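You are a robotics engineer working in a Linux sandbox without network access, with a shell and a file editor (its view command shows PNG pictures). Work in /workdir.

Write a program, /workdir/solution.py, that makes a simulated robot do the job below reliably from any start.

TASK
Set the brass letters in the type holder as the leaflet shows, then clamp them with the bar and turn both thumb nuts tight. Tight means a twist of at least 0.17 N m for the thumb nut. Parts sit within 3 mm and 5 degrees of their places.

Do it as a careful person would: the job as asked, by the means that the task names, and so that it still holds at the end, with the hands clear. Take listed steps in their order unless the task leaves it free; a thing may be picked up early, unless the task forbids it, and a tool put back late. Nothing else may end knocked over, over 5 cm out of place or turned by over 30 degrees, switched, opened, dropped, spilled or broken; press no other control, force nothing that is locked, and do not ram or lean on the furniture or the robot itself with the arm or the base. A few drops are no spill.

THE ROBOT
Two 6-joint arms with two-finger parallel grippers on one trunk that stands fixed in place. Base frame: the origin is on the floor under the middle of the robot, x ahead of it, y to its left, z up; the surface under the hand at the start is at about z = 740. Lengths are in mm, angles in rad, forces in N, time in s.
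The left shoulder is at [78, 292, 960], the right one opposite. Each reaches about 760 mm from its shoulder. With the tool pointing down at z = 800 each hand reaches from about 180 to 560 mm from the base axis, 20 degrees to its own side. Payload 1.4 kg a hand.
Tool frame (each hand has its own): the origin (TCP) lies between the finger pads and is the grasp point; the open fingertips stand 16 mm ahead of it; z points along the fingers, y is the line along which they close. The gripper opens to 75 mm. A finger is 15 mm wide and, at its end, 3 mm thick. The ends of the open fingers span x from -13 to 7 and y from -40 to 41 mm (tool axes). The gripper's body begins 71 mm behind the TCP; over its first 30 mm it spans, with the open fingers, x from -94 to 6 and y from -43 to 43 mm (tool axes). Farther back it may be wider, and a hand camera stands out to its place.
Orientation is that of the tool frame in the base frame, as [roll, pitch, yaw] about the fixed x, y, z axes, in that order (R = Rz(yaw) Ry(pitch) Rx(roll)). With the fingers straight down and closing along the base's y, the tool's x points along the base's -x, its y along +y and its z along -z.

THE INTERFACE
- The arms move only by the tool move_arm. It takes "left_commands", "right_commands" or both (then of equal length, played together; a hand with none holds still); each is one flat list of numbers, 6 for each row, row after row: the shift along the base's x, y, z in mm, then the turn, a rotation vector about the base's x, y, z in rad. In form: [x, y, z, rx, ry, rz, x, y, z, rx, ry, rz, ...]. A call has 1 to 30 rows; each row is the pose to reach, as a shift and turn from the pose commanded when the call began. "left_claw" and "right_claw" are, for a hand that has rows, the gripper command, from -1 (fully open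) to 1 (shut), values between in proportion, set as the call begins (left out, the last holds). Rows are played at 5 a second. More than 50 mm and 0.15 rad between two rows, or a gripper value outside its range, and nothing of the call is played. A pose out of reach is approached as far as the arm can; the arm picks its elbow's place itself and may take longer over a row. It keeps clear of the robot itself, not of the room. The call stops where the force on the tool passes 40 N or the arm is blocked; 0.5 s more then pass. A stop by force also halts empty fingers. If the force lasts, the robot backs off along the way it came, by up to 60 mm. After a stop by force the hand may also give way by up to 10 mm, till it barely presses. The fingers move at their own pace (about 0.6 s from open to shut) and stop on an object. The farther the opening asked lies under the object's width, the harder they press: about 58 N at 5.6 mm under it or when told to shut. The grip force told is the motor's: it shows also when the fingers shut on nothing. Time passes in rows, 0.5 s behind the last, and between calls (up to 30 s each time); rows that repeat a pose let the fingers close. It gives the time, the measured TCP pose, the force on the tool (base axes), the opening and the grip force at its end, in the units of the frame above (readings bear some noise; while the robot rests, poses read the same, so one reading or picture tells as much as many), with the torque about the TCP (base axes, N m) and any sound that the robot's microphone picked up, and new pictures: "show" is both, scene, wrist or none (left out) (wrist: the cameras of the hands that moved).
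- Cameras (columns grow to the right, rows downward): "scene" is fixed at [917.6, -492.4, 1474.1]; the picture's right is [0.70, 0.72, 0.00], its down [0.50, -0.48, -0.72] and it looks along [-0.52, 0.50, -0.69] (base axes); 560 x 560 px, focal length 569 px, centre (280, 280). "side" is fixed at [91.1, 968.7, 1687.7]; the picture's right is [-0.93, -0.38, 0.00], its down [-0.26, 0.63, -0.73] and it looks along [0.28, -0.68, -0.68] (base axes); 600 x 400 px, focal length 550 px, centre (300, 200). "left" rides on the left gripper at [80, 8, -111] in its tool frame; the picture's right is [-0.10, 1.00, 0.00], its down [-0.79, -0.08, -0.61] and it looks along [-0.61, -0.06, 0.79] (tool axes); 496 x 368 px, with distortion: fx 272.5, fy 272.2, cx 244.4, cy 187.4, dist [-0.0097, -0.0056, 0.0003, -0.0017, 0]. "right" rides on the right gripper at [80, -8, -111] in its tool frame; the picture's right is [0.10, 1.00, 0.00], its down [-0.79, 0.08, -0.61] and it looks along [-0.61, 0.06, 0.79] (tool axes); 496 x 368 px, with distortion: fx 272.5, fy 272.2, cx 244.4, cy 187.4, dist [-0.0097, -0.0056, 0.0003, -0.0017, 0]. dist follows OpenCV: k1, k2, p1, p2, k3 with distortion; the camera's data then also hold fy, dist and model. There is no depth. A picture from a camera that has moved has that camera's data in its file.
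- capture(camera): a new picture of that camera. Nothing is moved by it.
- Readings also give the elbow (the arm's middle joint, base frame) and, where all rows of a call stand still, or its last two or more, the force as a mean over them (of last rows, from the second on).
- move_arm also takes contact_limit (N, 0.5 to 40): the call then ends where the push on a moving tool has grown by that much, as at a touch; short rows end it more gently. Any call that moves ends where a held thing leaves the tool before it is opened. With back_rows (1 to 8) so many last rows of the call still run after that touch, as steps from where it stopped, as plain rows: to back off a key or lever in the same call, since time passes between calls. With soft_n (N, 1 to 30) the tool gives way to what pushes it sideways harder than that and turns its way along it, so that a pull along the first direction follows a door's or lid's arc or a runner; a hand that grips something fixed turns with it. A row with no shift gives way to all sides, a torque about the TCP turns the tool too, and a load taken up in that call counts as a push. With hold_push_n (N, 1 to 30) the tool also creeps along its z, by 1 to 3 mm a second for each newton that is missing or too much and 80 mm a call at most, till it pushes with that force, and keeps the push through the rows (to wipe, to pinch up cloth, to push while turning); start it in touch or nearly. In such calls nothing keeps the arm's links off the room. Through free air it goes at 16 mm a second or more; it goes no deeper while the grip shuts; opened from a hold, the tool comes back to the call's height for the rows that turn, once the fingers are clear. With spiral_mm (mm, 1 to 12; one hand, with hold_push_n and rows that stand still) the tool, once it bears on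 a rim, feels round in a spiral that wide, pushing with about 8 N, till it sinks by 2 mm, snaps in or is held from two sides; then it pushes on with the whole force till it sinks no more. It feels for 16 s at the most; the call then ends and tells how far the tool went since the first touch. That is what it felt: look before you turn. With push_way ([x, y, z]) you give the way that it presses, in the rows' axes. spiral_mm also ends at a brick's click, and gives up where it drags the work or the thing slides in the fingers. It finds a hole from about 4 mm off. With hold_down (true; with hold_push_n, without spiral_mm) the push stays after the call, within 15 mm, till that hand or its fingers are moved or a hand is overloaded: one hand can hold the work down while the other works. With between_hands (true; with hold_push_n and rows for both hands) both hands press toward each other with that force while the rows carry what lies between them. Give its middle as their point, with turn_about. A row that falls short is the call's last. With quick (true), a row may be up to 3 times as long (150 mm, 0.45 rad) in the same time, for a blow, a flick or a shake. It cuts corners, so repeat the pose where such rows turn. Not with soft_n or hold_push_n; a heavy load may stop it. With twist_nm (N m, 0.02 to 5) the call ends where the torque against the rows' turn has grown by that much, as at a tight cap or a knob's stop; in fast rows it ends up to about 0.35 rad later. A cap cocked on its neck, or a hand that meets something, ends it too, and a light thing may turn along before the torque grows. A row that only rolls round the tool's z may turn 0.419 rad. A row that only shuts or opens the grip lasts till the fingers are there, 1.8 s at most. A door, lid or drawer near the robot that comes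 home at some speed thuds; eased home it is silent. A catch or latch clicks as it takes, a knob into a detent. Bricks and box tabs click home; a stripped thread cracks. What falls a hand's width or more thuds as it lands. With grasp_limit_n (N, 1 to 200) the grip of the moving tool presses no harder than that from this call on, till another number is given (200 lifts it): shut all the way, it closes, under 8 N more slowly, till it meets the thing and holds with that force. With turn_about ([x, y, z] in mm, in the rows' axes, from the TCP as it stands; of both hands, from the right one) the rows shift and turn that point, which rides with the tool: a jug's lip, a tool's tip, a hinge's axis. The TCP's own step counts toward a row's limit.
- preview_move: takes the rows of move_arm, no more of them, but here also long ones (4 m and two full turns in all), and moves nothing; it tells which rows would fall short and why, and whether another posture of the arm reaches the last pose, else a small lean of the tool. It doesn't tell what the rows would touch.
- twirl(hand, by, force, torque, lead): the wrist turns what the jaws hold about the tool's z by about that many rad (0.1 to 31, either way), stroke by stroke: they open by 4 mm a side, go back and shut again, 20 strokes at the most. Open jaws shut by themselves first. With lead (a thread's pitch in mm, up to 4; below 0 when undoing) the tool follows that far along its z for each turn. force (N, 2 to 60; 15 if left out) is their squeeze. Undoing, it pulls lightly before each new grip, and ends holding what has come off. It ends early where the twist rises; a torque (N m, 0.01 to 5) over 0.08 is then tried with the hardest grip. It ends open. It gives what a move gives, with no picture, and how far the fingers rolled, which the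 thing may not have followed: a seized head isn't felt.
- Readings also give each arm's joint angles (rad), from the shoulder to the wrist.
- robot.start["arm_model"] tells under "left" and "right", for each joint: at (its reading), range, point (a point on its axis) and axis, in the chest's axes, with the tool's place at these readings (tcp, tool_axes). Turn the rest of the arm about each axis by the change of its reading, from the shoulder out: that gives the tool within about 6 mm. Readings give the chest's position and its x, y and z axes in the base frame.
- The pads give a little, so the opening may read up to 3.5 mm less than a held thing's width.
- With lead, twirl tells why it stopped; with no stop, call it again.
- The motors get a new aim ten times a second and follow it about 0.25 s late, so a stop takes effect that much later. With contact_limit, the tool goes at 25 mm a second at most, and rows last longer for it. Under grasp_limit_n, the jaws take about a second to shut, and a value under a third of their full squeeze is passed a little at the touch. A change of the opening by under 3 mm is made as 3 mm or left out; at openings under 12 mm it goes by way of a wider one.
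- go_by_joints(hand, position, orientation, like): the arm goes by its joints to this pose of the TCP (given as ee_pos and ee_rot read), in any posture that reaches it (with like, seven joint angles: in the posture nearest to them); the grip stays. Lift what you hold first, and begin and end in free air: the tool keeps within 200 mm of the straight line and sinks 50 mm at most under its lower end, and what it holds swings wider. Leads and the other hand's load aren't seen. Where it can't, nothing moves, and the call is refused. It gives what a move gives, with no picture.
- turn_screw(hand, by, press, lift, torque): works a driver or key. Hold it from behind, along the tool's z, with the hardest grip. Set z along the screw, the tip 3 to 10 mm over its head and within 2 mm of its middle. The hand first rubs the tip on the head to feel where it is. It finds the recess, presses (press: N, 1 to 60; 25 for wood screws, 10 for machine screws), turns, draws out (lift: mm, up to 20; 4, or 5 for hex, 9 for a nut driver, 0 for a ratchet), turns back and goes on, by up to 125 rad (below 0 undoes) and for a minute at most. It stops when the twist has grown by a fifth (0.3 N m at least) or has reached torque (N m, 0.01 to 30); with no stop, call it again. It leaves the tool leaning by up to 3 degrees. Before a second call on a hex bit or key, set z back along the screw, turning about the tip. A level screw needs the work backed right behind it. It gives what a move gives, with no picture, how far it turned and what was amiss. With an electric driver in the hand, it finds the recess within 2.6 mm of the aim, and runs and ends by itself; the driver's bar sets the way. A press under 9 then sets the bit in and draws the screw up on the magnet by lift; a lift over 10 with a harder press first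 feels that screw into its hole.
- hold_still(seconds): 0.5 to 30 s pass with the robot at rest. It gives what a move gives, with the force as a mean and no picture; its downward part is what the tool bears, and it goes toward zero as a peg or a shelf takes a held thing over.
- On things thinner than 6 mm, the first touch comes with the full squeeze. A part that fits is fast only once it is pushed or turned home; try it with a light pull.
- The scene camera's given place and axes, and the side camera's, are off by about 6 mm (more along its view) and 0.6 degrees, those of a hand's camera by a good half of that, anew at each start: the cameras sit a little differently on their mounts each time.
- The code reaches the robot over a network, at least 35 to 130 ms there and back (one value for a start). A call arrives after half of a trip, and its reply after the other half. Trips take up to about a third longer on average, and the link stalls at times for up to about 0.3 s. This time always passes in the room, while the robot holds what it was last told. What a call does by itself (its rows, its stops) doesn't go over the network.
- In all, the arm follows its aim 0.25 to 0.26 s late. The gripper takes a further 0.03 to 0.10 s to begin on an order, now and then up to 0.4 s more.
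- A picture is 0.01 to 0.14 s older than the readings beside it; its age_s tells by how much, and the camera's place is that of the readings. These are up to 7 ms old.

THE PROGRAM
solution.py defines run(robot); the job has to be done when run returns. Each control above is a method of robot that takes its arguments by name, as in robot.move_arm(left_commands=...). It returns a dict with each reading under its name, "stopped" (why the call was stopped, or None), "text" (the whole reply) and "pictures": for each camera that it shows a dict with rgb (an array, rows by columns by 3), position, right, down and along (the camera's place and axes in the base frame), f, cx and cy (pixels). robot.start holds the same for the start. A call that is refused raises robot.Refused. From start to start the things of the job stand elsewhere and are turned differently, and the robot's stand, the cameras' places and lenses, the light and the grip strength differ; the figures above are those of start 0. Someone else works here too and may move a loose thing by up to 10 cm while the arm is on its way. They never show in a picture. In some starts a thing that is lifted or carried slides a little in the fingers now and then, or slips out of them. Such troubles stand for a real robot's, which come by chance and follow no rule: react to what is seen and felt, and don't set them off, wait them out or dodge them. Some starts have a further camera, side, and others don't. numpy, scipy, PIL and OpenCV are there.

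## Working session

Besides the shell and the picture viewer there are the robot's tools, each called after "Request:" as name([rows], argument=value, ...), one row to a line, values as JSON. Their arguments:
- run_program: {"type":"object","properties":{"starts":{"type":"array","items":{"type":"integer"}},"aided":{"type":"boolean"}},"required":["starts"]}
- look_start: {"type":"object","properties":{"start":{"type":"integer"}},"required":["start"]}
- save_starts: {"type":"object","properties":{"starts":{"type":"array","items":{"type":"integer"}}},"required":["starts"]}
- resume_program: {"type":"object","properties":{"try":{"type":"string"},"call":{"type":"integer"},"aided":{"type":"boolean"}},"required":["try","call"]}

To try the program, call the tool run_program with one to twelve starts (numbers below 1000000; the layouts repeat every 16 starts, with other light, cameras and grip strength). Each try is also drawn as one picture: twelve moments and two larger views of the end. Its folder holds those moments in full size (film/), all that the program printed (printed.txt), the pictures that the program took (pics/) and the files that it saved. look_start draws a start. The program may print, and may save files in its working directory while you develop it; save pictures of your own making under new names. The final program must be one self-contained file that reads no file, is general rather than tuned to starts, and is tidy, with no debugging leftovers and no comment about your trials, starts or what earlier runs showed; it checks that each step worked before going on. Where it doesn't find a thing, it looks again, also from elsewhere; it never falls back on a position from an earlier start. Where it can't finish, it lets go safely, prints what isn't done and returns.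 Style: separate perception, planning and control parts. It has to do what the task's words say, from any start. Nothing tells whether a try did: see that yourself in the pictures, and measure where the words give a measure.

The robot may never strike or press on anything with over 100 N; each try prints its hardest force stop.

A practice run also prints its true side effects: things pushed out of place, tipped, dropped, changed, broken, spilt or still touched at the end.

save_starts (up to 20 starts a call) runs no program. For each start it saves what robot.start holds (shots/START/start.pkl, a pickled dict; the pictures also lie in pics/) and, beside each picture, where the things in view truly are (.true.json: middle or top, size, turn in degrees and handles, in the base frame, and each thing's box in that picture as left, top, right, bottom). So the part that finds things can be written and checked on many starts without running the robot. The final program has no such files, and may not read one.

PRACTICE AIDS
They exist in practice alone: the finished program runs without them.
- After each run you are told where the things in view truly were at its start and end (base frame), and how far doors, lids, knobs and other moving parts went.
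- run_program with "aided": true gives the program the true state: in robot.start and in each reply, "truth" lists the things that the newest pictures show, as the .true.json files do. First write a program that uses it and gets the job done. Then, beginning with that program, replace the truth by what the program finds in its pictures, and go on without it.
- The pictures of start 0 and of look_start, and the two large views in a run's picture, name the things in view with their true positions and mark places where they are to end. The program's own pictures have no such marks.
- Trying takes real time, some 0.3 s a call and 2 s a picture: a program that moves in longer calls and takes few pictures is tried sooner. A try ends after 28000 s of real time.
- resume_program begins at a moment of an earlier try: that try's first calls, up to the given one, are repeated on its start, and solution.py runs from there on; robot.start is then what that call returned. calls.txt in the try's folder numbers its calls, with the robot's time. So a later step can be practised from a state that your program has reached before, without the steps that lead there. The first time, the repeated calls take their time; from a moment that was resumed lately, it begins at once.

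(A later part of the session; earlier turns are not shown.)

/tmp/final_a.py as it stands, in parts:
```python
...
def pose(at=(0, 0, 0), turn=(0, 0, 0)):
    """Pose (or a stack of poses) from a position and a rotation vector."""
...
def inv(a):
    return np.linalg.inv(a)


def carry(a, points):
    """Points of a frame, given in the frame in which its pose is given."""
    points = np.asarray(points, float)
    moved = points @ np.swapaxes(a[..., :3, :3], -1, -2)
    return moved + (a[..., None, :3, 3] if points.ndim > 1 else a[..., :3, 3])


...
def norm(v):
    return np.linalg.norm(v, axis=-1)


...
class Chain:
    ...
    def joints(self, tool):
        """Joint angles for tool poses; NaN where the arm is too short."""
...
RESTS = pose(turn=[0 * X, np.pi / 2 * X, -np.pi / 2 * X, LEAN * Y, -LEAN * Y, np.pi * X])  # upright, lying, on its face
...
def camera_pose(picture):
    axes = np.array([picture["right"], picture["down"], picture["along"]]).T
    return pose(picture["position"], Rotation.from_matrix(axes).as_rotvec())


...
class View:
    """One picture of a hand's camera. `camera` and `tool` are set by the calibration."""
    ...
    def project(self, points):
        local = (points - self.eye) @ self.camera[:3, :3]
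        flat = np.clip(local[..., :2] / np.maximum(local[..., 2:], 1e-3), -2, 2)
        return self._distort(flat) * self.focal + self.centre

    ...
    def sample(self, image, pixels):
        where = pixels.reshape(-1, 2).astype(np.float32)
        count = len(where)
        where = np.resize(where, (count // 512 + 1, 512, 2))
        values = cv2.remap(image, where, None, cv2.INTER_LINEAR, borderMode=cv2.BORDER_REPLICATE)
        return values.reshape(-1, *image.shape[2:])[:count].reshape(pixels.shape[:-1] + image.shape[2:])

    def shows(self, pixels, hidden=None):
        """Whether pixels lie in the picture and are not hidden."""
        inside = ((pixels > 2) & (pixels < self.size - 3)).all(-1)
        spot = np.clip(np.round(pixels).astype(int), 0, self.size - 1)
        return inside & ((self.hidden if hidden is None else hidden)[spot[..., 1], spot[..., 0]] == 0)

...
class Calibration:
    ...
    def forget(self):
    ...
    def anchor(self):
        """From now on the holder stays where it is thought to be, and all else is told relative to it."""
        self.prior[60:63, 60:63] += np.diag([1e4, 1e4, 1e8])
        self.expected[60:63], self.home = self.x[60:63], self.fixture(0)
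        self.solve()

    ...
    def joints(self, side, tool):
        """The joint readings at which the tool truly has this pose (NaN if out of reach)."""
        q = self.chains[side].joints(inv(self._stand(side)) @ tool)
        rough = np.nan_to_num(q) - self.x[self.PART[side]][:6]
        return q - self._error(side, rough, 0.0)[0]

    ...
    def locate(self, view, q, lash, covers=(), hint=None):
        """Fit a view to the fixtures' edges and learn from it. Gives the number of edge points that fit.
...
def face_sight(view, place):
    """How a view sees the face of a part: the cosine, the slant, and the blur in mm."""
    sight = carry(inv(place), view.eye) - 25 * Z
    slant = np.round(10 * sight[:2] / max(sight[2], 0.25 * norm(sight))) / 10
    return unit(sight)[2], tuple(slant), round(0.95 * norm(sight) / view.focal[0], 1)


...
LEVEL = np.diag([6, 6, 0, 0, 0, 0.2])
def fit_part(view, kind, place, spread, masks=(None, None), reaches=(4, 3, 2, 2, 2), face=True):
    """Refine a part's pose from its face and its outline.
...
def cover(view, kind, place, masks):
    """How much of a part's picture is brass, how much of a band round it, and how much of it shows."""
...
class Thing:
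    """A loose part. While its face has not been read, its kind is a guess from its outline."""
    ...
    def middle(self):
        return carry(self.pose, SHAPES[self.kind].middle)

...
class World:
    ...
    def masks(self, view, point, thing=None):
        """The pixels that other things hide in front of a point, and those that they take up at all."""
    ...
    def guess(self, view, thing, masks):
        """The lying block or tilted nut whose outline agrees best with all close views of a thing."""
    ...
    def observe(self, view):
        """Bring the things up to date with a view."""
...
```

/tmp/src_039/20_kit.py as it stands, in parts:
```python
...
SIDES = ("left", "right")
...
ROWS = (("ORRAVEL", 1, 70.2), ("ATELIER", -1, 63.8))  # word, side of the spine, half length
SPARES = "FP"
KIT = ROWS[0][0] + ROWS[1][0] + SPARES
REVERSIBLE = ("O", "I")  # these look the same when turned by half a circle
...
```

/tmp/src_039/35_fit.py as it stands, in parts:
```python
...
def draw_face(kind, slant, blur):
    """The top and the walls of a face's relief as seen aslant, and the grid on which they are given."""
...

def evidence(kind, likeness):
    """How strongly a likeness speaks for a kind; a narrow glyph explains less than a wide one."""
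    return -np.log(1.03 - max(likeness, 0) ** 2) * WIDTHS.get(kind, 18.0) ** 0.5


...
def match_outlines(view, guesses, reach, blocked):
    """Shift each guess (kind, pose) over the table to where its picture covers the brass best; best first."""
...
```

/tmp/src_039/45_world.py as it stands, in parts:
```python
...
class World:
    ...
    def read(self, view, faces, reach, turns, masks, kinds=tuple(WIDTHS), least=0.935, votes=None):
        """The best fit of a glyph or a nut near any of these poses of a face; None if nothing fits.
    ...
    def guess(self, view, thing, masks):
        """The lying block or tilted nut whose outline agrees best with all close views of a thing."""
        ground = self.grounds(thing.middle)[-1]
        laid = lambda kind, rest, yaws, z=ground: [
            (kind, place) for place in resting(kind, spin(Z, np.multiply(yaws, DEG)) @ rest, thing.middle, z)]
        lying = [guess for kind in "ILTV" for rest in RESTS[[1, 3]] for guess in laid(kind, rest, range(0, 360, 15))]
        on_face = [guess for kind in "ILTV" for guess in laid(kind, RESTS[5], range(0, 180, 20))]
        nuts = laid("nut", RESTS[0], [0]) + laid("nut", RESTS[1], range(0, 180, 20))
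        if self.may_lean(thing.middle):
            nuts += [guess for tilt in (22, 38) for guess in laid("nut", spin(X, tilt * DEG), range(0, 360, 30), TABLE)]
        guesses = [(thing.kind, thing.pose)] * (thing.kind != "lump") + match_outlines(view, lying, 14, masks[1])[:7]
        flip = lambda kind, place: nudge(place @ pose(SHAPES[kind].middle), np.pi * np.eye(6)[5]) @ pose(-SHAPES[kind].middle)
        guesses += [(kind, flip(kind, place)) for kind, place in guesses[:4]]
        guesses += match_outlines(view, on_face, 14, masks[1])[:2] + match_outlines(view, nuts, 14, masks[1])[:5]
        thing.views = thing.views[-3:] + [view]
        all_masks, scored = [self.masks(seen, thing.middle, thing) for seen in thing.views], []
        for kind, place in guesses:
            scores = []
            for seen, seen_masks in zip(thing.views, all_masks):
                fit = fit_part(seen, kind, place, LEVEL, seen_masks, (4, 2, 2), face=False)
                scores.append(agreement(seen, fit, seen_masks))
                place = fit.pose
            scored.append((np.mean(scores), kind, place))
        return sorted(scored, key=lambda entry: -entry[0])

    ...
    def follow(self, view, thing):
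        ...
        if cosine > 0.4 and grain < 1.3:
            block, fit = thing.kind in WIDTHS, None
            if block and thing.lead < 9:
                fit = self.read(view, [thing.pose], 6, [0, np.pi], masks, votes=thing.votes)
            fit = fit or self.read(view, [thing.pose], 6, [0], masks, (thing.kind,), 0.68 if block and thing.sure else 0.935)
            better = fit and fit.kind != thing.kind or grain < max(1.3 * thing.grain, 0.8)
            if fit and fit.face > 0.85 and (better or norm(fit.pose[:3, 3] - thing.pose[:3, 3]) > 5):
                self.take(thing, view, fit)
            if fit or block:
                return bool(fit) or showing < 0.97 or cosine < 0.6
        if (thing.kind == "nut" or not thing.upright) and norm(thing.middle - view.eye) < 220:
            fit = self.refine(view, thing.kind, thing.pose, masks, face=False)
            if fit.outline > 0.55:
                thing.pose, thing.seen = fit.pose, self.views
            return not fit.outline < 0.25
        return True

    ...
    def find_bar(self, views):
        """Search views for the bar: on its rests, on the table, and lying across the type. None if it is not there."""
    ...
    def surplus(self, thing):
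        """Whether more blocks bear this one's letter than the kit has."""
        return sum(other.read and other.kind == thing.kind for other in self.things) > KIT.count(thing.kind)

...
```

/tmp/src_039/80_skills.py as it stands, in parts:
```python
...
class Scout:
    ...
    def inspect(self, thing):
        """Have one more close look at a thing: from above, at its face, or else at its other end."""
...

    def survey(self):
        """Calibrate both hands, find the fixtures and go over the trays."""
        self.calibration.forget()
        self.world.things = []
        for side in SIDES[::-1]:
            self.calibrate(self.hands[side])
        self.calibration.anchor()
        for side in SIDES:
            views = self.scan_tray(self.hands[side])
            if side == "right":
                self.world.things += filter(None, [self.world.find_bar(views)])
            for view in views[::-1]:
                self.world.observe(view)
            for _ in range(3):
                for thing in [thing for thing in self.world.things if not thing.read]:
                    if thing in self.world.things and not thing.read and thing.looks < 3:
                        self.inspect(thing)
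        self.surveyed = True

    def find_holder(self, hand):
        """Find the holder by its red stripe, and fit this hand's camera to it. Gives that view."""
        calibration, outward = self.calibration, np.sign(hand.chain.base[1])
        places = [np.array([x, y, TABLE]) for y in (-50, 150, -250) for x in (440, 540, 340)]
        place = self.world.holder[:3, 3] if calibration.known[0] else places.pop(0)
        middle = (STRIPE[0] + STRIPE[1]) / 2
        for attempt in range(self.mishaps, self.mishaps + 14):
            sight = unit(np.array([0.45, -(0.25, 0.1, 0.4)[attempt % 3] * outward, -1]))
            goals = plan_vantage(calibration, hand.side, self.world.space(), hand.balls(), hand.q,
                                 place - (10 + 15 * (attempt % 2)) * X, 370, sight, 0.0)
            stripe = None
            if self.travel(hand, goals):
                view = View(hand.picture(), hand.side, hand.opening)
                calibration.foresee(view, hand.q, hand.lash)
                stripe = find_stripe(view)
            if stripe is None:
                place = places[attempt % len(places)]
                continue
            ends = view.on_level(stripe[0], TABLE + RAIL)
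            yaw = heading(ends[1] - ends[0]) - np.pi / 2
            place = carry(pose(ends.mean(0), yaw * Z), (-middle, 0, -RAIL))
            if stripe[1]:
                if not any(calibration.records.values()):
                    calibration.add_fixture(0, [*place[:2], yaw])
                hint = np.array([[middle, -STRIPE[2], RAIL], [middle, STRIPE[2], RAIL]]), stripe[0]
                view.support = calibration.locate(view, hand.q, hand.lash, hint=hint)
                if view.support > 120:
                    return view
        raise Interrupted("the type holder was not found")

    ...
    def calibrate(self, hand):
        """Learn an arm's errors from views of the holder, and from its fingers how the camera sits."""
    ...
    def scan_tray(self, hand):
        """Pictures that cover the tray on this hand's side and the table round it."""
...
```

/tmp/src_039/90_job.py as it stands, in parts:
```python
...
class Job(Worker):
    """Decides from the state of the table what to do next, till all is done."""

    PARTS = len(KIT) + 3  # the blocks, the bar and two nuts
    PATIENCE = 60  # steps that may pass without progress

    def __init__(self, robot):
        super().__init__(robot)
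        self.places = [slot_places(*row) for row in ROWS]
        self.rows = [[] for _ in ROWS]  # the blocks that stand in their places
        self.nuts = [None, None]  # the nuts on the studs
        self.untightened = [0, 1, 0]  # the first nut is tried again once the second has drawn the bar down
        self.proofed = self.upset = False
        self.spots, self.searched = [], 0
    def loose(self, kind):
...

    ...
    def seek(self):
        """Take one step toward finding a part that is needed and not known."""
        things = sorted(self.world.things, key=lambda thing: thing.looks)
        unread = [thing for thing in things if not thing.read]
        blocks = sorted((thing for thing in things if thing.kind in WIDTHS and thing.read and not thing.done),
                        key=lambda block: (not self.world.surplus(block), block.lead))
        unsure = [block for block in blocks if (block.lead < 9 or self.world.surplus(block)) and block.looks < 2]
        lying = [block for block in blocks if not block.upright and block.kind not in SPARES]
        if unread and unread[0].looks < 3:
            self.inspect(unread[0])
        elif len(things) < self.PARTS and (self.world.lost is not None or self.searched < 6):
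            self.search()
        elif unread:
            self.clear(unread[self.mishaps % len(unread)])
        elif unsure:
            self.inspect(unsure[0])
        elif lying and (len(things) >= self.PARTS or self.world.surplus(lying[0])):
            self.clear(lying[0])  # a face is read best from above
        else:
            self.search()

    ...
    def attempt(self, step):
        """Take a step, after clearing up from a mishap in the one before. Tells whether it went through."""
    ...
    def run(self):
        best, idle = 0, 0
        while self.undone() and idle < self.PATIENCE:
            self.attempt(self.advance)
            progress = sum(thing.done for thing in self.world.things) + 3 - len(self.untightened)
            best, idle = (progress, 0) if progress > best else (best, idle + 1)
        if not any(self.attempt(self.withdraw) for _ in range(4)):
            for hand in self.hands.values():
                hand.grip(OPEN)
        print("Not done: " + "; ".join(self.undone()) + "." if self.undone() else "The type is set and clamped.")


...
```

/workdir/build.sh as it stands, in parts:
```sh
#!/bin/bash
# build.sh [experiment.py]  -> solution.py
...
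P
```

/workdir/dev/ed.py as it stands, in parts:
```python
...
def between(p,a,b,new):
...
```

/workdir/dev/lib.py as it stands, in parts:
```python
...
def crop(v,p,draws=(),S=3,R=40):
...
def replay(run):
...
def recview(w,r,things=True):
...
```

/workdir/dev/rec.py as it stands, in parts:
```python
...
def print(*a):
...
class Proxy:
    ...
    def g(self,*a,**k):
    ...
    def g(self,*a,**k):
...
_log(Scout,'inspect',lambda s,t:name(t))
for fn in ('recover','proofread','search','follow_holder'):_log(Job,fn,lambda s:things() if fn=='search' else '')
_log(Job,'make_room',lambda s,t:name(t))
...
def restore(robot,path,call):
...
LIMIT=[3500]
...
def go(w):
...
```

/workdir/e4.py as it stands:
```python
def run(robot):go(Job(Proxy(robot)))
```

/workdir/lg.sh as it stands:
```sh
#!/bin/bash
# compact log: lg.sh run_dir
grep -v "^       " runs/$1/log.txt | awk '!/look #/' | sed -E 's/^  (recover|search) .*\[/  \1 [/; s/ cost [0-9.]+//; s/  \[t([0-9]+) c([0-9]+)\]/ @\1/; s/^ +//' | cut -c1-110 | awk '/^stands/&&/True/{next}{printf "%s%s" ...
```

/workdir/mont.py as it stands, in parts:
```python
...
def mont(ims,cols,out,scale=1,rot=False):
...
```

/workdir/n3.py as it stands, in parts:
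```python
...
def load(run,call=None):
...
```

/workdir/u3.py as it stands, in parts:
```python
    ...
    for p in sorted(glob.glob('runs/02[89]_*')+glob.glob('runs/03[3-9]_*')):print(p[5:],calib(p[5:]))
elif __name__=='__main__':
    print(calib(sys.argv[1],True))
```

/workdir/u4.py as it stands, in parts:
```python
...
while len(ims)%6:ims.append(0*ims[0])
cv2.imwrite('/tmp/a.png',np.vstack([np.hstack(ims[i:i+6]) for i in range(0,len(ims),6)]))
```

```bash
cd /workdir; ./lg.sh 040_start1009 | cut -c1-520 | sed -n 1,34p
```

```text
inspect lump?(174,232,753) @100; inspect I?(186,231,755 t180) @111; inspect lump?(353,218,761) @118; inspect L?(181,230,748 t90) @132; survey done t164 [ 387.1  -56.5   -0.   351.8  233.    -0.   355.9 -346.9   -0. ]
F!(383,167,763) P!(254,235,763) R!(456,174,763) O!(271,302,763) E!(351,340,763) A(504,354,755) A!(242,190,763)
pick O!(271,302,763) left w18 last @164; seat O @185
pick R!(389,-271,763) right w18 last @215; seat R @237
pick R!(455,-272,763) right w18 last @265; seat R @277
pick A!(242,190,763) left w18 last @304; shut to 0.0
Trying again: the left hand did not get hold of the A.; recover [t323 c199]; pick A(504,354,755) left w21  @331; Trying again: the A is not as it was.; recover [t342 c208]; inspect L?(305,191,763 t180) @350; pick A!(306,192,763) left w18 last @365; seat A @388
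pick V!(259,-271,763) right w18 last @417; seat V @437
inspect E!(351,218,763) @461; pick E!(351,218,763) left w18 last @474; seat E @487
pick L!(221,154,763) right w18 last @514; close_in [-0.3 -2.6 -1.9] x1 [-1. -1. -2.]
seat L @539
inspect nut?(503,354,745) @566; pick A!(504,354,755) left w21  @578; put [255.  -0. 740.] tilt 0 @590
pick A!(254,0,755) right w18 last @605; seat A @628
pick T(186,-337,755) right w19  @650; Trying again: the right arm stopped: out of reach.; recover [t659 c390]; pick T!(187,-337,755) right w19  @667; close_in [-2.5  0.3  0.5] x2 [ 0.3  0.1 -0.5]
put [ 255. -160.  740.] tilt 0 @685
pick T!(254,-160,755) right w18 last @698; seat T @710
pick E!(350,340,763) left w18  @737; put [255. -60. 740.] tilt 0 @756
pick E!(254,-60,755) right w18 last @771; seat E @792
pick L!(316,151,763) right w18 last @817; seat L @834
pick I!(215,299,763) left w13  @860; preview: left hand would fall short: row 17, 18 (row 17: the arm woul ... (row 17: the arm would meet the robo
preview: left hand would fall short: row 24, 25 (row 24: the arm woul ... (row 24: the arm would meet the robo
preview: left hand would fall short: row 18, 19, 20, 21, 22 (row 18:  ... (row 18: the arm would meet the robo
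preview: left hand would fall short: row 25, 26, 27, 28 (row 25: the  ... (row 25: the arm would meet the robo
Trying again: the left arm finds no way there.; recover [t869 c525]; pick I!(215,299,763) left w13  @875; preview: left hand would fall short: row 16, 17 (row 16: the arm woul ... (row 16: the arm would meet the robo
preview: left hand would fall short: row 23, 24 (row 23: the arm woul ... (row 23: the arm would meet the robo
preview: left hand would fall short: row 17, 18, 19, 20, 21 (row 17:  ... (row 17: the arm would meet the robo
preview: left hand would fall short: row 25, 26, 27, 28 (row 25: the  ... (row 25: the arm would meet the robo
Trying again: the left arm finds no way there.; recover [t875 c532]; pick I!(215,299,763) left w13  @883; preview: left hand would fall short: row 18, 19 (row 18: the arm woul ... (row 18: the arm would meet the robo
preview: left hand would fall short: row 24, 25 (row 24: the arm woul ... (row 24: the arm would meet the robo
preview: left hand would fall short: row 22, 23, 24 (row 22: the arm  ... (row 22: the arm would meet the robo
preview: left hand would fall short: row 27, 28, 29 (row 27: the arm  ... (row 27: the arm would meet the robo
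Trying again: the left arm finds no way there.; recover [t883 c539]; pick I!(215,299,763) left w13  @890; preview: left hand would fall short: row 18, 19 (row 18: the arm woul ... (row 18: the arm would meet the robo
preview: left hand would fall short: row 24, 25 (row 24: the arm woul ... (row 24: the arm would meet the robo
preview: left hand would fall short: row 20, 21, 22, 23, 24 (row 20:  ... (row 20: the arm would meet the robo
```

```bash
cd /workdir && python - <<'E'
import glob,json,numpy as np,os
F=sorted(glob.glob('/workdir/runs/039_start1009/pics/*.json'))
out=[]
for f in F[-71:]:
    j=json.load(open(f));p=np.array(j['position']);a=np.array(j['along']);t=(755-p[2])/a[2]
    d=np.array([496,355,755])-p;u=d@j['right']/(d@a)*272+244;v=d@j['down']/(d@a)*272+187
    out.append('%s (%d,%d)d%d%s'%(os.path.basename(f)[:5],*(p+t*a)[:2],t,' A@%d,%d/%d'%(u,v,np.linalg.norm(d)) if d@a>0 and 0<u<496 and 0<v<300 else ''))
print(' | '.join(out))
E
grep -n "def plan_vantage" -A24 src/55_route.py
```

```text
346_r (399,98)d251 A@169,286/481 | 350_r (396,69)d209 | 362_r (389,106)d266 A@163,277/490 | 367_l (489,298)d222 A@241,122/192 | 371_l (487,296)d222 A@244,119/191 | 374_l (478,274)d236 A@256,86/217 | 377_l (489,298)d220 A@243,121/190 | 380_l (488,297)d221 A@244,120/191 | 383_l (208,229)d193 | 393_l (269,10)d195 | 401_l (268,11)d196 | 404_l (394,67)d354 A@353,231/595 | 408_l (87,-56)d364 | 413_l (402,67)d359 A@356,230/594 | 417_l (149,-49)d261 | 428_l (433,374)d265 A@175,183/260 | 436_l (434,375)d265 A@175,183/259 | 440_l (407,134)d269 | 444_l (444,390)d274 A@183,175/251 | 449_l (407,134)d270 | 453_l (432,274)d199 | 465_l (608,-1380)d1426 | 473_l (793,-2047)d2114 | 479_r (333,-141)d256 | 482_r (281,-249)d237 | 485_r (254,-379)d255 | 491_l (471,252)d306 A@256,88/282 | 494_l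 (456,319)d306 A@285,162/297 | 497_l (423,164)d307 | 500_l (524,328)d306 A@211,174/305 | 503_l (500,185)d305 A@134,53/303 | 506_l (361,325)d305 A@363,212/336 | 509_l (306,166)d307 | 512_l (359,49)d308 | 515_l (241,326)d303 A@453,251/407 | 519_l (187,169)d308 | 522_l (243,51)d307 | 525_l (123,57)d310 | 531_r (489,-150)d313 | 534_r (410,-116)d312 | 537_r (312,-67)d314 | 540_r (466,-315)d312 | 543_r (392,-291)d312 | 546_r (293,-270)d313 | 550_r (415,-467)d312 | 553_r (419,-449)d312 | 556_r (411,-466)d311 | 559_r (510,-452)d293 | 562_r (321,-470)d312 | 565_r (420,-449)d311 | 568_r (412,-466)d311 | 571_r (513,-451)d292 | 574_r (321,-471)d312 | 577_r (417,-449)d311 | 580_r (412,-468)d311 | 583_r (511,-452)d292 | 586_r (421,-421)d208 | 589_r (294,-465)d312 | 592_r (433,-314)d311 | 596_r (369,-595)d311 | 599_r (370,-303)d313 | 602_r (495,-595)d297 | 605_r (297,-627)d315 | 608_r (231,-471)d313 | 611_r (274,-290)d313 | 614_r (464,-159)d311 | 618_r (157,-612)d314 | 622_r (394,-136)d312 | 626_r (302,-94)d314 | 631_l (490,197)d306 A@283,290/389 | 634_l (413,165)d305
30:def plan_vantage(calibration, side, space, balls, q, target, distance, sight=-Z, yaw=None):
31-    """Joint angles from which the camera sees a target well, looking along `sight` if it can; best first."""
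32-    chain, mount = calibration.chains[side], calibration.mount(side)
33-    yaws, pitches, rolls = (grid(np.arange(-180, 180, 15), np.arange(-45, 46, 10), np.arange(-45, 46, 15)) * DEG).T
34-    tools = pointing_down((0, 0, 0), yaws, pitches) @ spin(X, rolls)
35-    ray = unit(np.array([-0.33, 0, 1]))
36-    tools[:, :3, 3] = target - tools[:, :3, :3] @ (mount[:3, 3] + distance * ray)
37-    joints = calibration.joints(side, tools)
38-    cost = np.arccos(np.clip(tools[:, :3, :3] @ ray @ sight, -1, 1)) + 0.06 * np.nan_to_num(norm(joints - q))
39-    if yaw is not None:
40-        cost += 0.5 * abs(np.angle(np.exp(1j * (yaws - yaw))))
41-    order = [k for k in np.argsort(cost) if chain.slack(joints[k]) > 0.1 and joints[k, 2] > 0.55][:150]
42-    if not order:
43-        return []
44-    low = (carry(tools[order], balls[:, :3])[..., 2] - balls[:, 3]).min(1)
45-    beam = np.c_[mount[:3, 3] + np.outer(np.arange(20, distance - 45, 10), ray), np.zeros(len(np.arange(20, distance - 45, 10)))]
46-    clear = (space.clearance(tools[order], balls) > 15) & (space.clearance(tools[order], beam) > 6)
47-    return joints[order][clear & (low > CRUISE - 8)]
48-
49-
```

```bash
cd /workdir && cat > w3.py <<'E'
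from dev.lib import *
import json
R,w=replay('runs/040_start1009');cal=w.calibration
def view(n,opening=75):
    f=glob.glob('runs/039_start1009/pics/%03d_*.json'%n)[0];j=json.load(open(f));side='left' if 'left' in f else 'right'
    j['rgb']=cv2.imread(f[:-4]+'png')[:,:,::-1];j['dist']=np.array(j['dist'])
    v=View(j,side,opening);q=w.chains[side].joints(camera_pose(j)@inv(cal.mounts[side]));v.support=cal.locate(v,q,np.zeros(6));return v
A=[t for r in R for t in r['things'] if t[0]=='A' and t[1][0,3]>495][0]
if __name__=='__main__':
  w.things=[Thing('A',A[1],True,grain=A[4])];ims=[]
  for n,o in ((367,33),(371,33),(374,75),(377,33),(380,33),(428,75),(436,75),(444,75),(491,75),(494,75),(500,75),(503,75)):
    v=view(n,o);m=w.masks(v,carry(A[1],15*Z),next((t for t in w.things if norm(t.middle-A[1][:3,3])<40),None))
    f=fit_part(v,'A',A[1],LEVEL,m);w.observe(v)
    print(n,v.support,'asA f%.2f o%.2f cos%.2f'%(f.face,f.outline,face_sight(v,A[1])[0]),np.array(cover(v,'A',f.pose,m)),[(t.kind,t.read,t.sure,t.middle.round()) for t in w.things if norm(t.middle-A[1][:3,3])<50])
    ims.append(crop(v,carry(A[1],15*Z),S=4,R=28))
  mont(ims,6,'/tmp/a.png')
E
python w3.py
```

```text
367 66 asA f0.75 o0.77 cos0.89 [0.63 0.01 1.  ] [('nut', False, False, array([503., 353., 745.]))]
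371 68 asA f0.41 o0.82 cos0.90 [0.61 0.01 1.  ] [('nut', False, False, array([503., 354., 745.]))]
374 67 asA f0.98 o0.69 cos1.00 [0.46 0.08 1.  ] [('A', True, True, array([504., 354., 755.]))]
377 68 asA f0.60 o0.85 cos0.90 [0.63 0.   1.  ] [('nut', False, False, array([503., 354., 745.]))]
380 69 asA f0.48 o0.87 cos0.90 [0.61 0.01 1.  ] [('nut', False, False, array([503., 354., 745.]))]
428 55 asA fnan o0.82 cos0.52 [0.55 0.02 0.42] [('nut', False, False, array([503., 354., 745.]))]
436 59 asA fnan o0.62 cos0.52 [0.58 0.02 0.43] [('nut', False, False, array([503., 354., 745.]))]
444 54 asA fnan o0.51 cos0.48 [0.67 0.01 0.61] [('nut', False, False, array([503., 354., 745.]))]
491 115 asA f0.96 o0.78 cos1.00 [0.6  0.17 1.  ] [('A', True, True, array([504., 354., 755.]))]
494 104 asA f0.98 o0.60 cos0.94 [0.7  0.02 1.  ] [('A', True, np.True_, array([504., 354., 755.]))]
500 56 asA f0.98 o0.82 cos0.92 [0.69 0.02 1.  ] [('A', True, np.True_, array([504., 354., 755.]))]
503 97 asA f0.99 o0.79 cos0.92 [0.6 0.  1. ] [('A', True, np.True_, array([504., 354., 755.]))]
```

View /tmp/a.png

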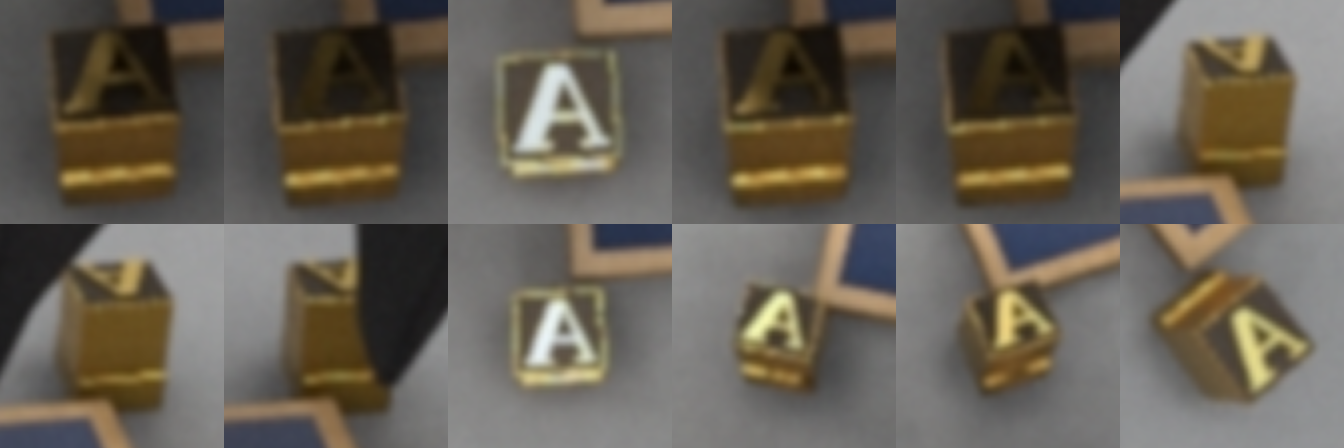

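```bash
cd /workdir && ./lg.sh 040_start1009 | grep -v "^preview" | sed -E 's/preview: .*//' | cut -c1-200 | sed -n 22,32p
cat > /tmp/ed4.py <<'E'
from dev.ed import *
sub('src/45_world.py','''        """The lying block or tilted nut whose outline agrees best with all close views of a thing."""''',
'''        """Blocks and nuts at rest, ranked by how their outlines agree with all close views of a thing."""''')
sub('src/45_world.py','''        on_face = [guess for kind in "ILTV" for guess in laid(kind, RESTS[5], range(0, 180, 20))]
''','''        on_end = [[guess for kind in "ILTV" for guess in laid(kind, rest, range(0, 180, 20))] for rest in RESTS[[0, 5]]]
''')
sub('src/45_world.py','''        guesses += match_outlines(view, on_face, 14, masks[1])[:2] + match_outlines(view, nuts, 14, masks[1])[:5]
''','''        for some, count in zip(on_end + [nuts], (2, 2, 5)):
            guesses += match_outlines(view, some, 14, masks[1])[:count]
''')
sub('src/45_world.py','''            if fit or block:
                return bool(fit) or showing < 0.97 or cosine < 0.6
''','''            if block and not fit and in_shadow(view, thing.kind, thing.pose):
                return not fit_part(view, thing.kind, thing.pose, LEVEL, masks, (2, 2), False).outline < 0.5
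            if fit or block:
                return bool(fit) or showing < 0.97 or cosine < 0.6
''')
sub('src/35_fit.py','def evidence(kind, likeness):','''def in_shadow(view, kind, place):
    """Whether a block's face is too dark to be read."""
    top, _, points = draw_face(kind, *face_sight(view, place)[1:])
    return np.percentile(view.sample(view.shine, view.project(carry(place, points))), 90) < 160


def evidence(kind, likeness):''')
sub('src/35_fit.py','    top, _, points = draw_face(kind, *face_sight(view, place)[1:])\n    return np.percentile','    points = draw_face(kind, *face_sight(view, place)[1:])[2]\n    return np.percentile')
sub('src/45_world.py','''        """Whether more blocks bear this one's letter than the kit has."""
        return sum(other.read and other.kind == thing.kind for other in self.things) > KIT.count(thing.kind)''',
'''        """Whether more parts have been taken for this one's kind than the kit has."""
        return sum(other.read and other.kind == thing.kind for other in self.things) > KIT.count(thing.kind)''')
sub('src/20_kit.py','KIT = ROWS[0][0] + ROWS[1][0] + SPARES','KIT = (*ROWS[0][0], *ROWS[1][0], *SPARES, "bar", "nut", "nut")')
sub('src/90_job.py','''    PARTS = len(KIT) + 3  # the blocks, the bar and two nuts
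    PATIENCE = 60  # steps that may pass without progress
''','''    PATIENCE = 35  # after so many steps without progress the table is gone over anew, twice at most
''')
sub('src/90_job.py','self.PARTS','len(KIT)',2)
sub('src/90_job.py','''        things = sorted(self.world.things, key=lambda thing: thing.looks)
        unread =''','''        for nut in list(filter(self.world.surplus, self.loose("nut"))):
            nut.read = False
        things = sorted(self.world.things, key=lambda thing: thing.looks)
        unread =''')
sub('src/90_job.py','''idle < self.PATIENCE:
            self.attempt(self.advance)
''','''idle < 3 * self.PATIENCE:
            stuck = self.surveyed and idle in (self.PATIENCE, 2 * self.PATIENCE)
            self.attempt(self.take_stock if stuck else self.advance)
''')
between('src/80_skills.py','    def survey(self):','    def find_holder(','''    def survey(self):
        """Calibrate both hands, find the fixtures and go over the trays."""
        self.calibration.forget()
        self.world.things = []
        for side in SIDES[::-1]:
            self.calibrate(self.hands[side])
        self.calibration.anchor()
        self.take_stock()
        self.surveyed = True

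    def take_stock(self):
        """Forget the loose parts, and find them anew on the trays and round them."""
        world = self.world
        world.things, world.doubt = [thing for thing in world.things if thing.done or thing.kind == "bar"], self.surveyed
        for side in SIDES:
            views = self.scan_tray(self.hands[side])
            if side == "right" and not self.surveyed:
                world.things += filter(None, [world.find_bar(views)])
            for view in views[::-1]:
                world.observe(view)
            for _ in range(3):
                for thing in [thing for thing in world.things if not thing.read]:
                    if thing in world.things and not thing.read and thing.looks < 3:
                        self.inspect(thing)

''')
sub('dev/rec.py',"for fn in ('recover',","for fn in ('take_stock','recover',")
E
PYTHONPATH=. python /tmp/ed4.py; grep -n "KIT" src/*.py | cut -c1-150; python w3.py
```

```text
Trying again: the left arm finds no way there.; recover [t875 c532]; pick I!(215,299,763) left w13  @883; 
Trying again: the left arm finds no way there.; recover [t883 c539]; pick I!(215,299,763) left w13  @890; 
Trying again: the left arm finds no way there.; recover [t890 c546]; pick I!(215,299,763) left w13  @898; 
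Trying again: the left arm finds no way there.; recover [t898 c553]; pick I!(215,299,763) left w18  @906; put [255.   0. 740.] tilt 0 @919
pick I!(255,1,755) right w18 last @932; seat I @954
make_room L?(180,231,748 t90) @980
pick lump?(180,231,753) left w38 last @980; put [355. 260. 748.] tilt 0 @1002
inspect T?(354,260,758 t90) @1015; inspect T?(355,259,758 t90) @1020; inspect T?(355,260,758 t90) @1030; pick T?(354,259,758 t90) right w18 last @1041; close_in [-0.9 -0.5 -2.8] x1 [-0.1 -0.7 -0.4]
put [ 255. -160.  740.] tilt 0 @1072
pick E!(255,-164,755) right w18 last @1087; seat E @1103
pick R!(456,174,763) left w20  @1130; Trying again: the R is not as it was.; recover [t1144 c695]; inspect I?(454,175,758 t96) @1151; pick R!(456,174,763) left w20  @1155; put [255.   0. 740.] tilt 0 
src/20_kit.py:24:KIT = (*ROWS[0][0], *ROWS[1][0], *SPARES, "bar", "nut", "nut")
src/45_world.py:397:        return sum(other.read and other.kind == thing.kind for other in self.things) > KIT.count(thing.kind)
src/90_job.py:79:        elif len(things) < len(KIT) and (self.world.lost is not None or self.searched < 6):
src/90_job.py:85:        elif lying and (len(things) >= len(KIT) or self.world.surplus(lying[0])):
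367 66 asA f0.75 o0.77 cos0.89 [0.63 0.01 1.  ] [('A', True, False, array([504., 354., 755.]))]
371 68 asA f0.41 o0.82 cos0.90 [0.61 0.01 1.  ] [('A', True, False, array([504., 354., 755.]))]
374 67 asA f0.98 o0.69 cos1.00 [0.46 0.08 1.  ] [('A', True, True, array([504., 354., 755.]))]
377 68 asA f0.60 o0.85 cos0.90 [0.63 0.   1.  ] [('A', True, True, array([504., 354., 755.]))]
380 69 asA f0.48 o0.87 cos0.90 [0.61 0.01 1.  ] [('A', True, True, array([504., 354., 755.]))]
428 55 asA fnan o0.82 cos0.52 [0.55 0.02 0.42] [('A', True, True, array([504., 354., 755.]))]
436 59 asA fnan o0.62 cos0.52 [0.58 0.02 0.43] [('A', True, True, array([504., 354., 755.]))]
444 54 asA fnan o0.51 cos0.48 [0.67 0.01 0.61] [('A', True, True, array([504., 354., 755.]))]
491 115 asA f0.96 o0.78 cos1.00 [0.6  0.17 1.  ] [('A', True, True, array([504., 354., 755.]))]
494 104 asA f0.98 o0.60 cos0.94 [0.7  0.02 1.  ] [('A', True, np.True_, array([504., 354., 755.]))]
500 56 asA f0.98 o0.82 cos0.92 [0.69 0.02 1.  ] [('A', True, np.True_, array([504., 354., 755.]))]
503 97 asA f0.99 o0.79 cos0.92 [0.6 0.  1. ] [('A', True, np.True_, array([504., 354., 755.]))]
```

```bash
cd /workdir && cat > w4.py <<'E'
from dev.lib import *
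ims=[];n=0;tab={}
for run in sys.argv[1:]:
    R,w=replay(run)
    for i,r in enumerate(R[:-1]):
        if 'camera' not in r or r['held']:continue
        eye=r['camera'][:3,3];nxt=R[i+1]['things']
        cand=[t for t in nxt if not t[2] and t[0]!='lump' and norm(t[1][:3,3]-eye)<215]
        if not cand:continue
        v=recview(w,r,False);w.things=[Thing(k,p,rd,grain=g,done=dn) for k,p,rd,dn,g in nxt]
        for t in [t for t in w.things if not t.read and t.kind!='lump' and norm(t.pose[:3,3]-eye)<215 and v.shows(v.project(t.middle))]:
            if cover(v,t.kind,t.pose,w.masks(v,t.middle,t))[2]<.8:continue
            G=w.guess(v,t,w.masks(v,t.middle,t));n+=1
            cls=lambda k,p:'nut' if k=='nut' else 'up' if p[2,2]>.9 else 'down' if p[2,2]<-.9 else 'lying'
            key=(cls(t.kind,t.pose),cls(*G[0][1:]));tab[key]=tab.get(key,0)+1
            if key[1]=='up':
                im=crop(v,t.middle,S=3,R=28);o=next(g[0] for g in G if cls(*g[1:])!='up')
                cv2.putText(im,'%s %.2f/%.2f'%(key[0],G[0][0],o),(2,12),0,.45,(0,255,0));ims.append(im)
print(n,tab);mont(ims[:40],8,'/tmp/a.png')
E
timeout 550 python w4.py runs/037_start3[0148] runs/037_start4[0456] runs/040_start1009 runs/037_start39
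```

```text
104 {('lying', 'lying'): 85, ('up', 'up'): 3, ('nut', 'nut'): 3, ('down', 'down'): 4, ('nut', 'down'): 1, ('nut', 'lying'): 2, ('lying', 'up'): 2, ('down', 'nut'): 1, ('lying', 'nut'): 1, ('nut', 'up'): 1, ('down', 'up'): 1}
```

View /tmp/a.png

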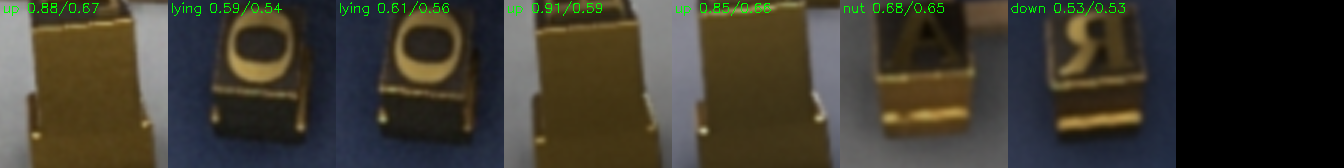

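```bash
cd /workdir && python - <<'E'
import pickle
D=pickle.load(open('/workdir/runs/040_start1009/rec.pkl','rb'));print(sorted(k for k in D['states'] if 250<k<460))
E
```

```text
[272, 277, 302, 332, 337, 357, 384, 395, 418, 443]
```

```bash
cd /workdir && cat > e5.py <<'E'
def run(robot):
    LIMIT[0]=760;w=restore(robot,'040_start1009',332);VERBOSE[0]=True
    print(things());w.attempt(w.take_stock);print(things());go(w)
E
./build.sh dev/rec.py e5.py
```

```text
built; undefined: set()
```

Request:
resume_program(try="040_start1009", call=332)

```text
start 1009: the program ran to its end; ended at 784 s after 139 calls; force stops 0; side effects: none; picture: runs/041_start1009/film.png
truly, at the start (base frame, mm): type holder middle [380.0, -55.0, 758.0], turned -90.0 degrees; letter o block middle [264.0, 304.0, 763.0], turned 100.0 degrees; letter r block middle [449.0, 175.0, 763.0], turned -152.0 degrees; letter r block middle [447.0, -270.0, 763.0], turned -90.0 degrees; letter a block middle [496.0, 355.0, 755.0], turned 179.0 degrees; letter v block middle [252.0, -270.0, 763.0], turned -90.0 degrees; letter e block middle [173.0, 232.0, 749.0], turned -37.0 degrees; letter l block middle [309.0, 152.0, 763.0], turned 141.0 degrees; letter a block middle [235.0, 191.0, 763.0], turned 39.0 degrees; letter t block middle [181.0, -336.0, 755.0], turned -50.0 degrees; letter e block middle [343.0, 341.0, 763.0], turned 161.0 degrees; letter l block middle [214.0, 155.0, 763.0], turned -99.0 degrees; letter i block middle [208.0, 300.0, 763.0], turned 179.0 degrees; letter e block middle [344.0, 219.0, 763.0], turned -101.0 degrees; letter r block middle [382.0, -270.0, 763.0], turned -90.0 degrees; clamp bar middle [350.0, -420.0, 760.0], turned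 0.0 degrees
truly, at the end (base frame, mm): type holder middle [380.0, -55.0, 758.0], turned -90.0 degrees; letter o block middle [401.0, -115.0, 763.0], turned 90.0 degrees; letter r block middle [449.0, 175.0, 763.0], turned -152.0 degrees; letter r block middle [401.0, -74.0, 763.0], turned -90.0 degrees; letter a block middle [359.0, -109.0, 763.0], turned -90.0 degrees; letter v block middle [401.0, -33.0, 763.0], turned -90.0 degrees; letter e block middle [173.0, 232.0, 749.0], turned -37.0 degrees; letter l block middle [309.0, 152.0, 763.0], turned 141.0 degrees; letter a block middle [401.0, -54.0, 763.0], turned -90.0 degrees; letter t block middle [246.0, -161.0, 755.0], turned -150.0 degrees; letter e block middle [343.0, 341.0, 763.0], turned 161.0 degrees; letter l block middle [401.0, 5.0, 763.0], turned -90.0 degrees; letter i block middle [208.0, 300.0, 763.0], turned 179.0 degrees; letter e block middle [401.0, -13.0, 763.0], turned -90.0 degrees; letter r block middle [401.0, -94.0, 763.0], turned -90.0 degrees; clamp bar middle [350.0, -420.0, 760.0], turned 0.0 degrees
DEV LIMIT
END t784 call 471 mishaps 3 rows ['ORRAVEL', 'A'] bar(356,-423,759) F(383,167,763) P!(254,236,763) R!(456,174,763) E!(349,340,763)
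```

```bash
cd /workdir && ./lg.sh 041_start1009 | cut -c1-200 | head -20; grep -v "^ " runs/041_start1009/log.txt | cut -c1-330 | head -3; ./build.sh dev/rec.py e4.py
```

```text
F!(383,167,763) P!(254,235,763) R!(456,174,763) E!(351,340,763) L!(316,151,763) I!(215,299,763) nut?(189,231,7
take_stock  @566
inspect lump?(173,232,753) @595; inspect L?(187,231,755 t180) @605; inspect L?(180,231,748 t90) @611; bar(356,-423,759) F(383,167,763) P!(254,236,763) R!(456,174,763) E!(351,341,763) A(504,354,755) L(
proofread  @649
stands O False 0.11 [-5.   3.6] 0.4
stands O False 0.11 [-5.   3.6] 0.5
survey done t656 [ 387.1  -56.5   -0.   351.9  233.    -0.   356.1 -346.8   -0. ]
bar(356,-423,759) F(383,167,763) P!(254,236,763) R!(456,174,763) E!(351,341,763) A(504,354,755) L(316,151,763)
pick A(504,354,755) left w21  @656; put [255.  -0. 740.] tilt 0 @676
pick A(255,-1,755) right w18 last @690; seat A @716
pick T(186,-337,755) right w19  @738; Trying again: the right arm stopped: out of reach.; recover [t746 c445]; pick T!(187,-337,755) right w19  @759; put [ 255. -160.  740.] tilt 0 @770
DEV LIMIT
END t784 call 471 mishaps 3 rows ['ORRAVEL', 'A'] bar(356,-423,759) F(383,167,763) P!(254,236,763) R!(456,174,
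F!(383,167,763) P!(254,235,763) R!(456,174,763) E!(351,340,763) L!(316,151,763) I!(215,299,763) nut?(189,231,752 t90) bar(356,-423,759) nut(300,-469,749 t22) nut(461,-357,753) T(186,-337,755) nut?(503,354,745) lump?(173,224,753)
bar(356,-423,759) F(383,167,763) P!(254,236,763) R!(456,174,763) E!(351,341,763) A(504,354,755) L(316,151,763) I!(214,298,763) L?(180,232,748 t90) nut!(302,-471,745) nut(462,-357,753) T(186,-337,755)
survey done t656 [ 387.1  -56.5   -0.   351.9  233.    -0.   356.1 -346.8   -0. ]
built; undefined: set()
```

```bash
cd /workdir && grep -n "stands" runs/041_start1009/log.txt | tail -30; tail -40 runs/041_start1009/log.txt | cut -c1-200
```

```text
24:     stands O False 0.11 [-5.   3.6] 0.4
26:     stands O False 0.11 [-5.   3.6] 0.5
28:     stands O True 0.98 [-0.9  1.3] -0.2
29:     stands R True 0.97 [1.3 0.6] 0.5
30:     stands R True 0.99 [1.1 0.7] -0.2
31:     stands A True 0.97 [1.2 0.3] 0.4
32:     stands V True 0.98 [1.  0.2] -0.2
33:     stands E True 0.98 [ 1. -0.] 0.5
34:     stands L True 0.99 [1.1 0.9] -0.2
53:     stands A True 0.98 [-0.7  0.3] -0.3
     stands O False 0.11 [-5.   3.6] 0.5
     look #17 r t656 n0 jump [-0.  0.  0.]
     stands O True 0.98 [-0.9  1.3] -0.2
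     stands R True 0.97 [1.3 0.6] 0.5
     stands R True 0.99 [1.1 0.7] -0.2
     stands A True 0.97 [1.2 0.3] 0.4
     stands V True 0.98 [1.  0.2] -0.2
     stands E True 0.98 [ 1. -0.] 0.5
     stands L True 0.99 [1.1 0.9] -0.2
survey done t656 [ 387.1  -56.5   -0.   351.9  233.    -0.   356.1 -346.8   -0. ]
bar(356,-423,759) F(383,167,763) P!(254,236,763) R!(456,174,763) E!(351,341,763) A(504,354,755) L(316,151,763) I!(214,298,763) L?(180,232,748 t90) nut!(302,-471,745) nut(462,-357,753) T(186,-337,755)
  pick A(504,354,755) left w21 cost 2.2   [t656 c389]
     look #18 l t669 n60 jump [-0.2  0.1  0.1]
  put [255.  -0. 740.] tilt 0  [t676 c400]
     look #19 l t682 n104 jump [-0.3  0.2  0.3] held [ 0.4 -0.2  0.8 -0.   2.3 -0.1] f0.71 o0.93
     look #20 l t690 n114 jump [-0.2  0.2 -0. ]
  pick A(255,-1,755) right w18 cost 1.1 last  [t690 c411]
     look #21 r t707 n160 jump [-0.2 -0.7  0.6]
  seat A  [t716 c425]
     look #22 r t721 n99 jump [0.3 0.1 0.1] held [ 0.2  0.   0.5 -0.   0.1 -0.1] f0.83 o0.57
       go      [ 1.4 10.1 16. ] [ -0.1 -10.    0.1] F[-0.3  0.  -1.4]
     look #23 r t722 n80 jump [-0.4  0.5 -0. ] held [-0.1  0.   0.3  0.   0.2 -0. ] f0.88 o0.74
       go      [0.9 8.7 7. ] [-0.1 -9.7 -0.1] F[-0.7 -1.  -1.7]
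       go      [-0.7 10.6  0.4] [ 0.3 -2.4  0.2] F[ 1.   0.6 -1.3]
       go      [-0.7 -1.1 -0.1] [ 0.1  0.3 -0.1] F[ 0.6  2.9 -1.2]
       press   [-1.8 -1.2 -1.2] [-0.1  0.3 -0.2] F[ 1.   1.7 -0.2]
     look #24 r t738 n202 jump [ 0.7 -0.2 -0.5]
     stands A True 0.98 [-0.7  0.3] -0.3
  pick T(186,-337,755) right w19 cost 2.4   [t738 c439]
     look #25 r t743 n50 jump [-0.5  0.2  0.6]
Trying again: the right arm stopped: out of reach.
  recover   [t746 c445]
     look #26 r t759 n49 jump [ 0.2  0.1 -0.2]
  pick T!(187,-337,755) right w19 cost 2.4   [t759 c451]
     look #27 r t763 n44 jump [-0.   0.2  0. ]
  put [ 255. -160.  740.] tilt 0  [t770 c460]
     look #28 r t776 n140 jump [ 0.5 -0.3  0.8] held [-0.4  0.1  0.7  0.   0.1 -0. ] f0.98 o0.78
     look #29 r t784 n127 jump [-0.1 -0.1 -0. ]
DEV LIMIT
END t784 call 471 mishaps 3 rows ['ORRAVEL', 'A'] bar(356,-423,759) F(383,167,763) P!(254,236,763) R!(456,174,763) E!(349,340,763) L(316,151,763) I!(214,298,763) L?(180,232,748 t90) nut!(302,-471,745)
```

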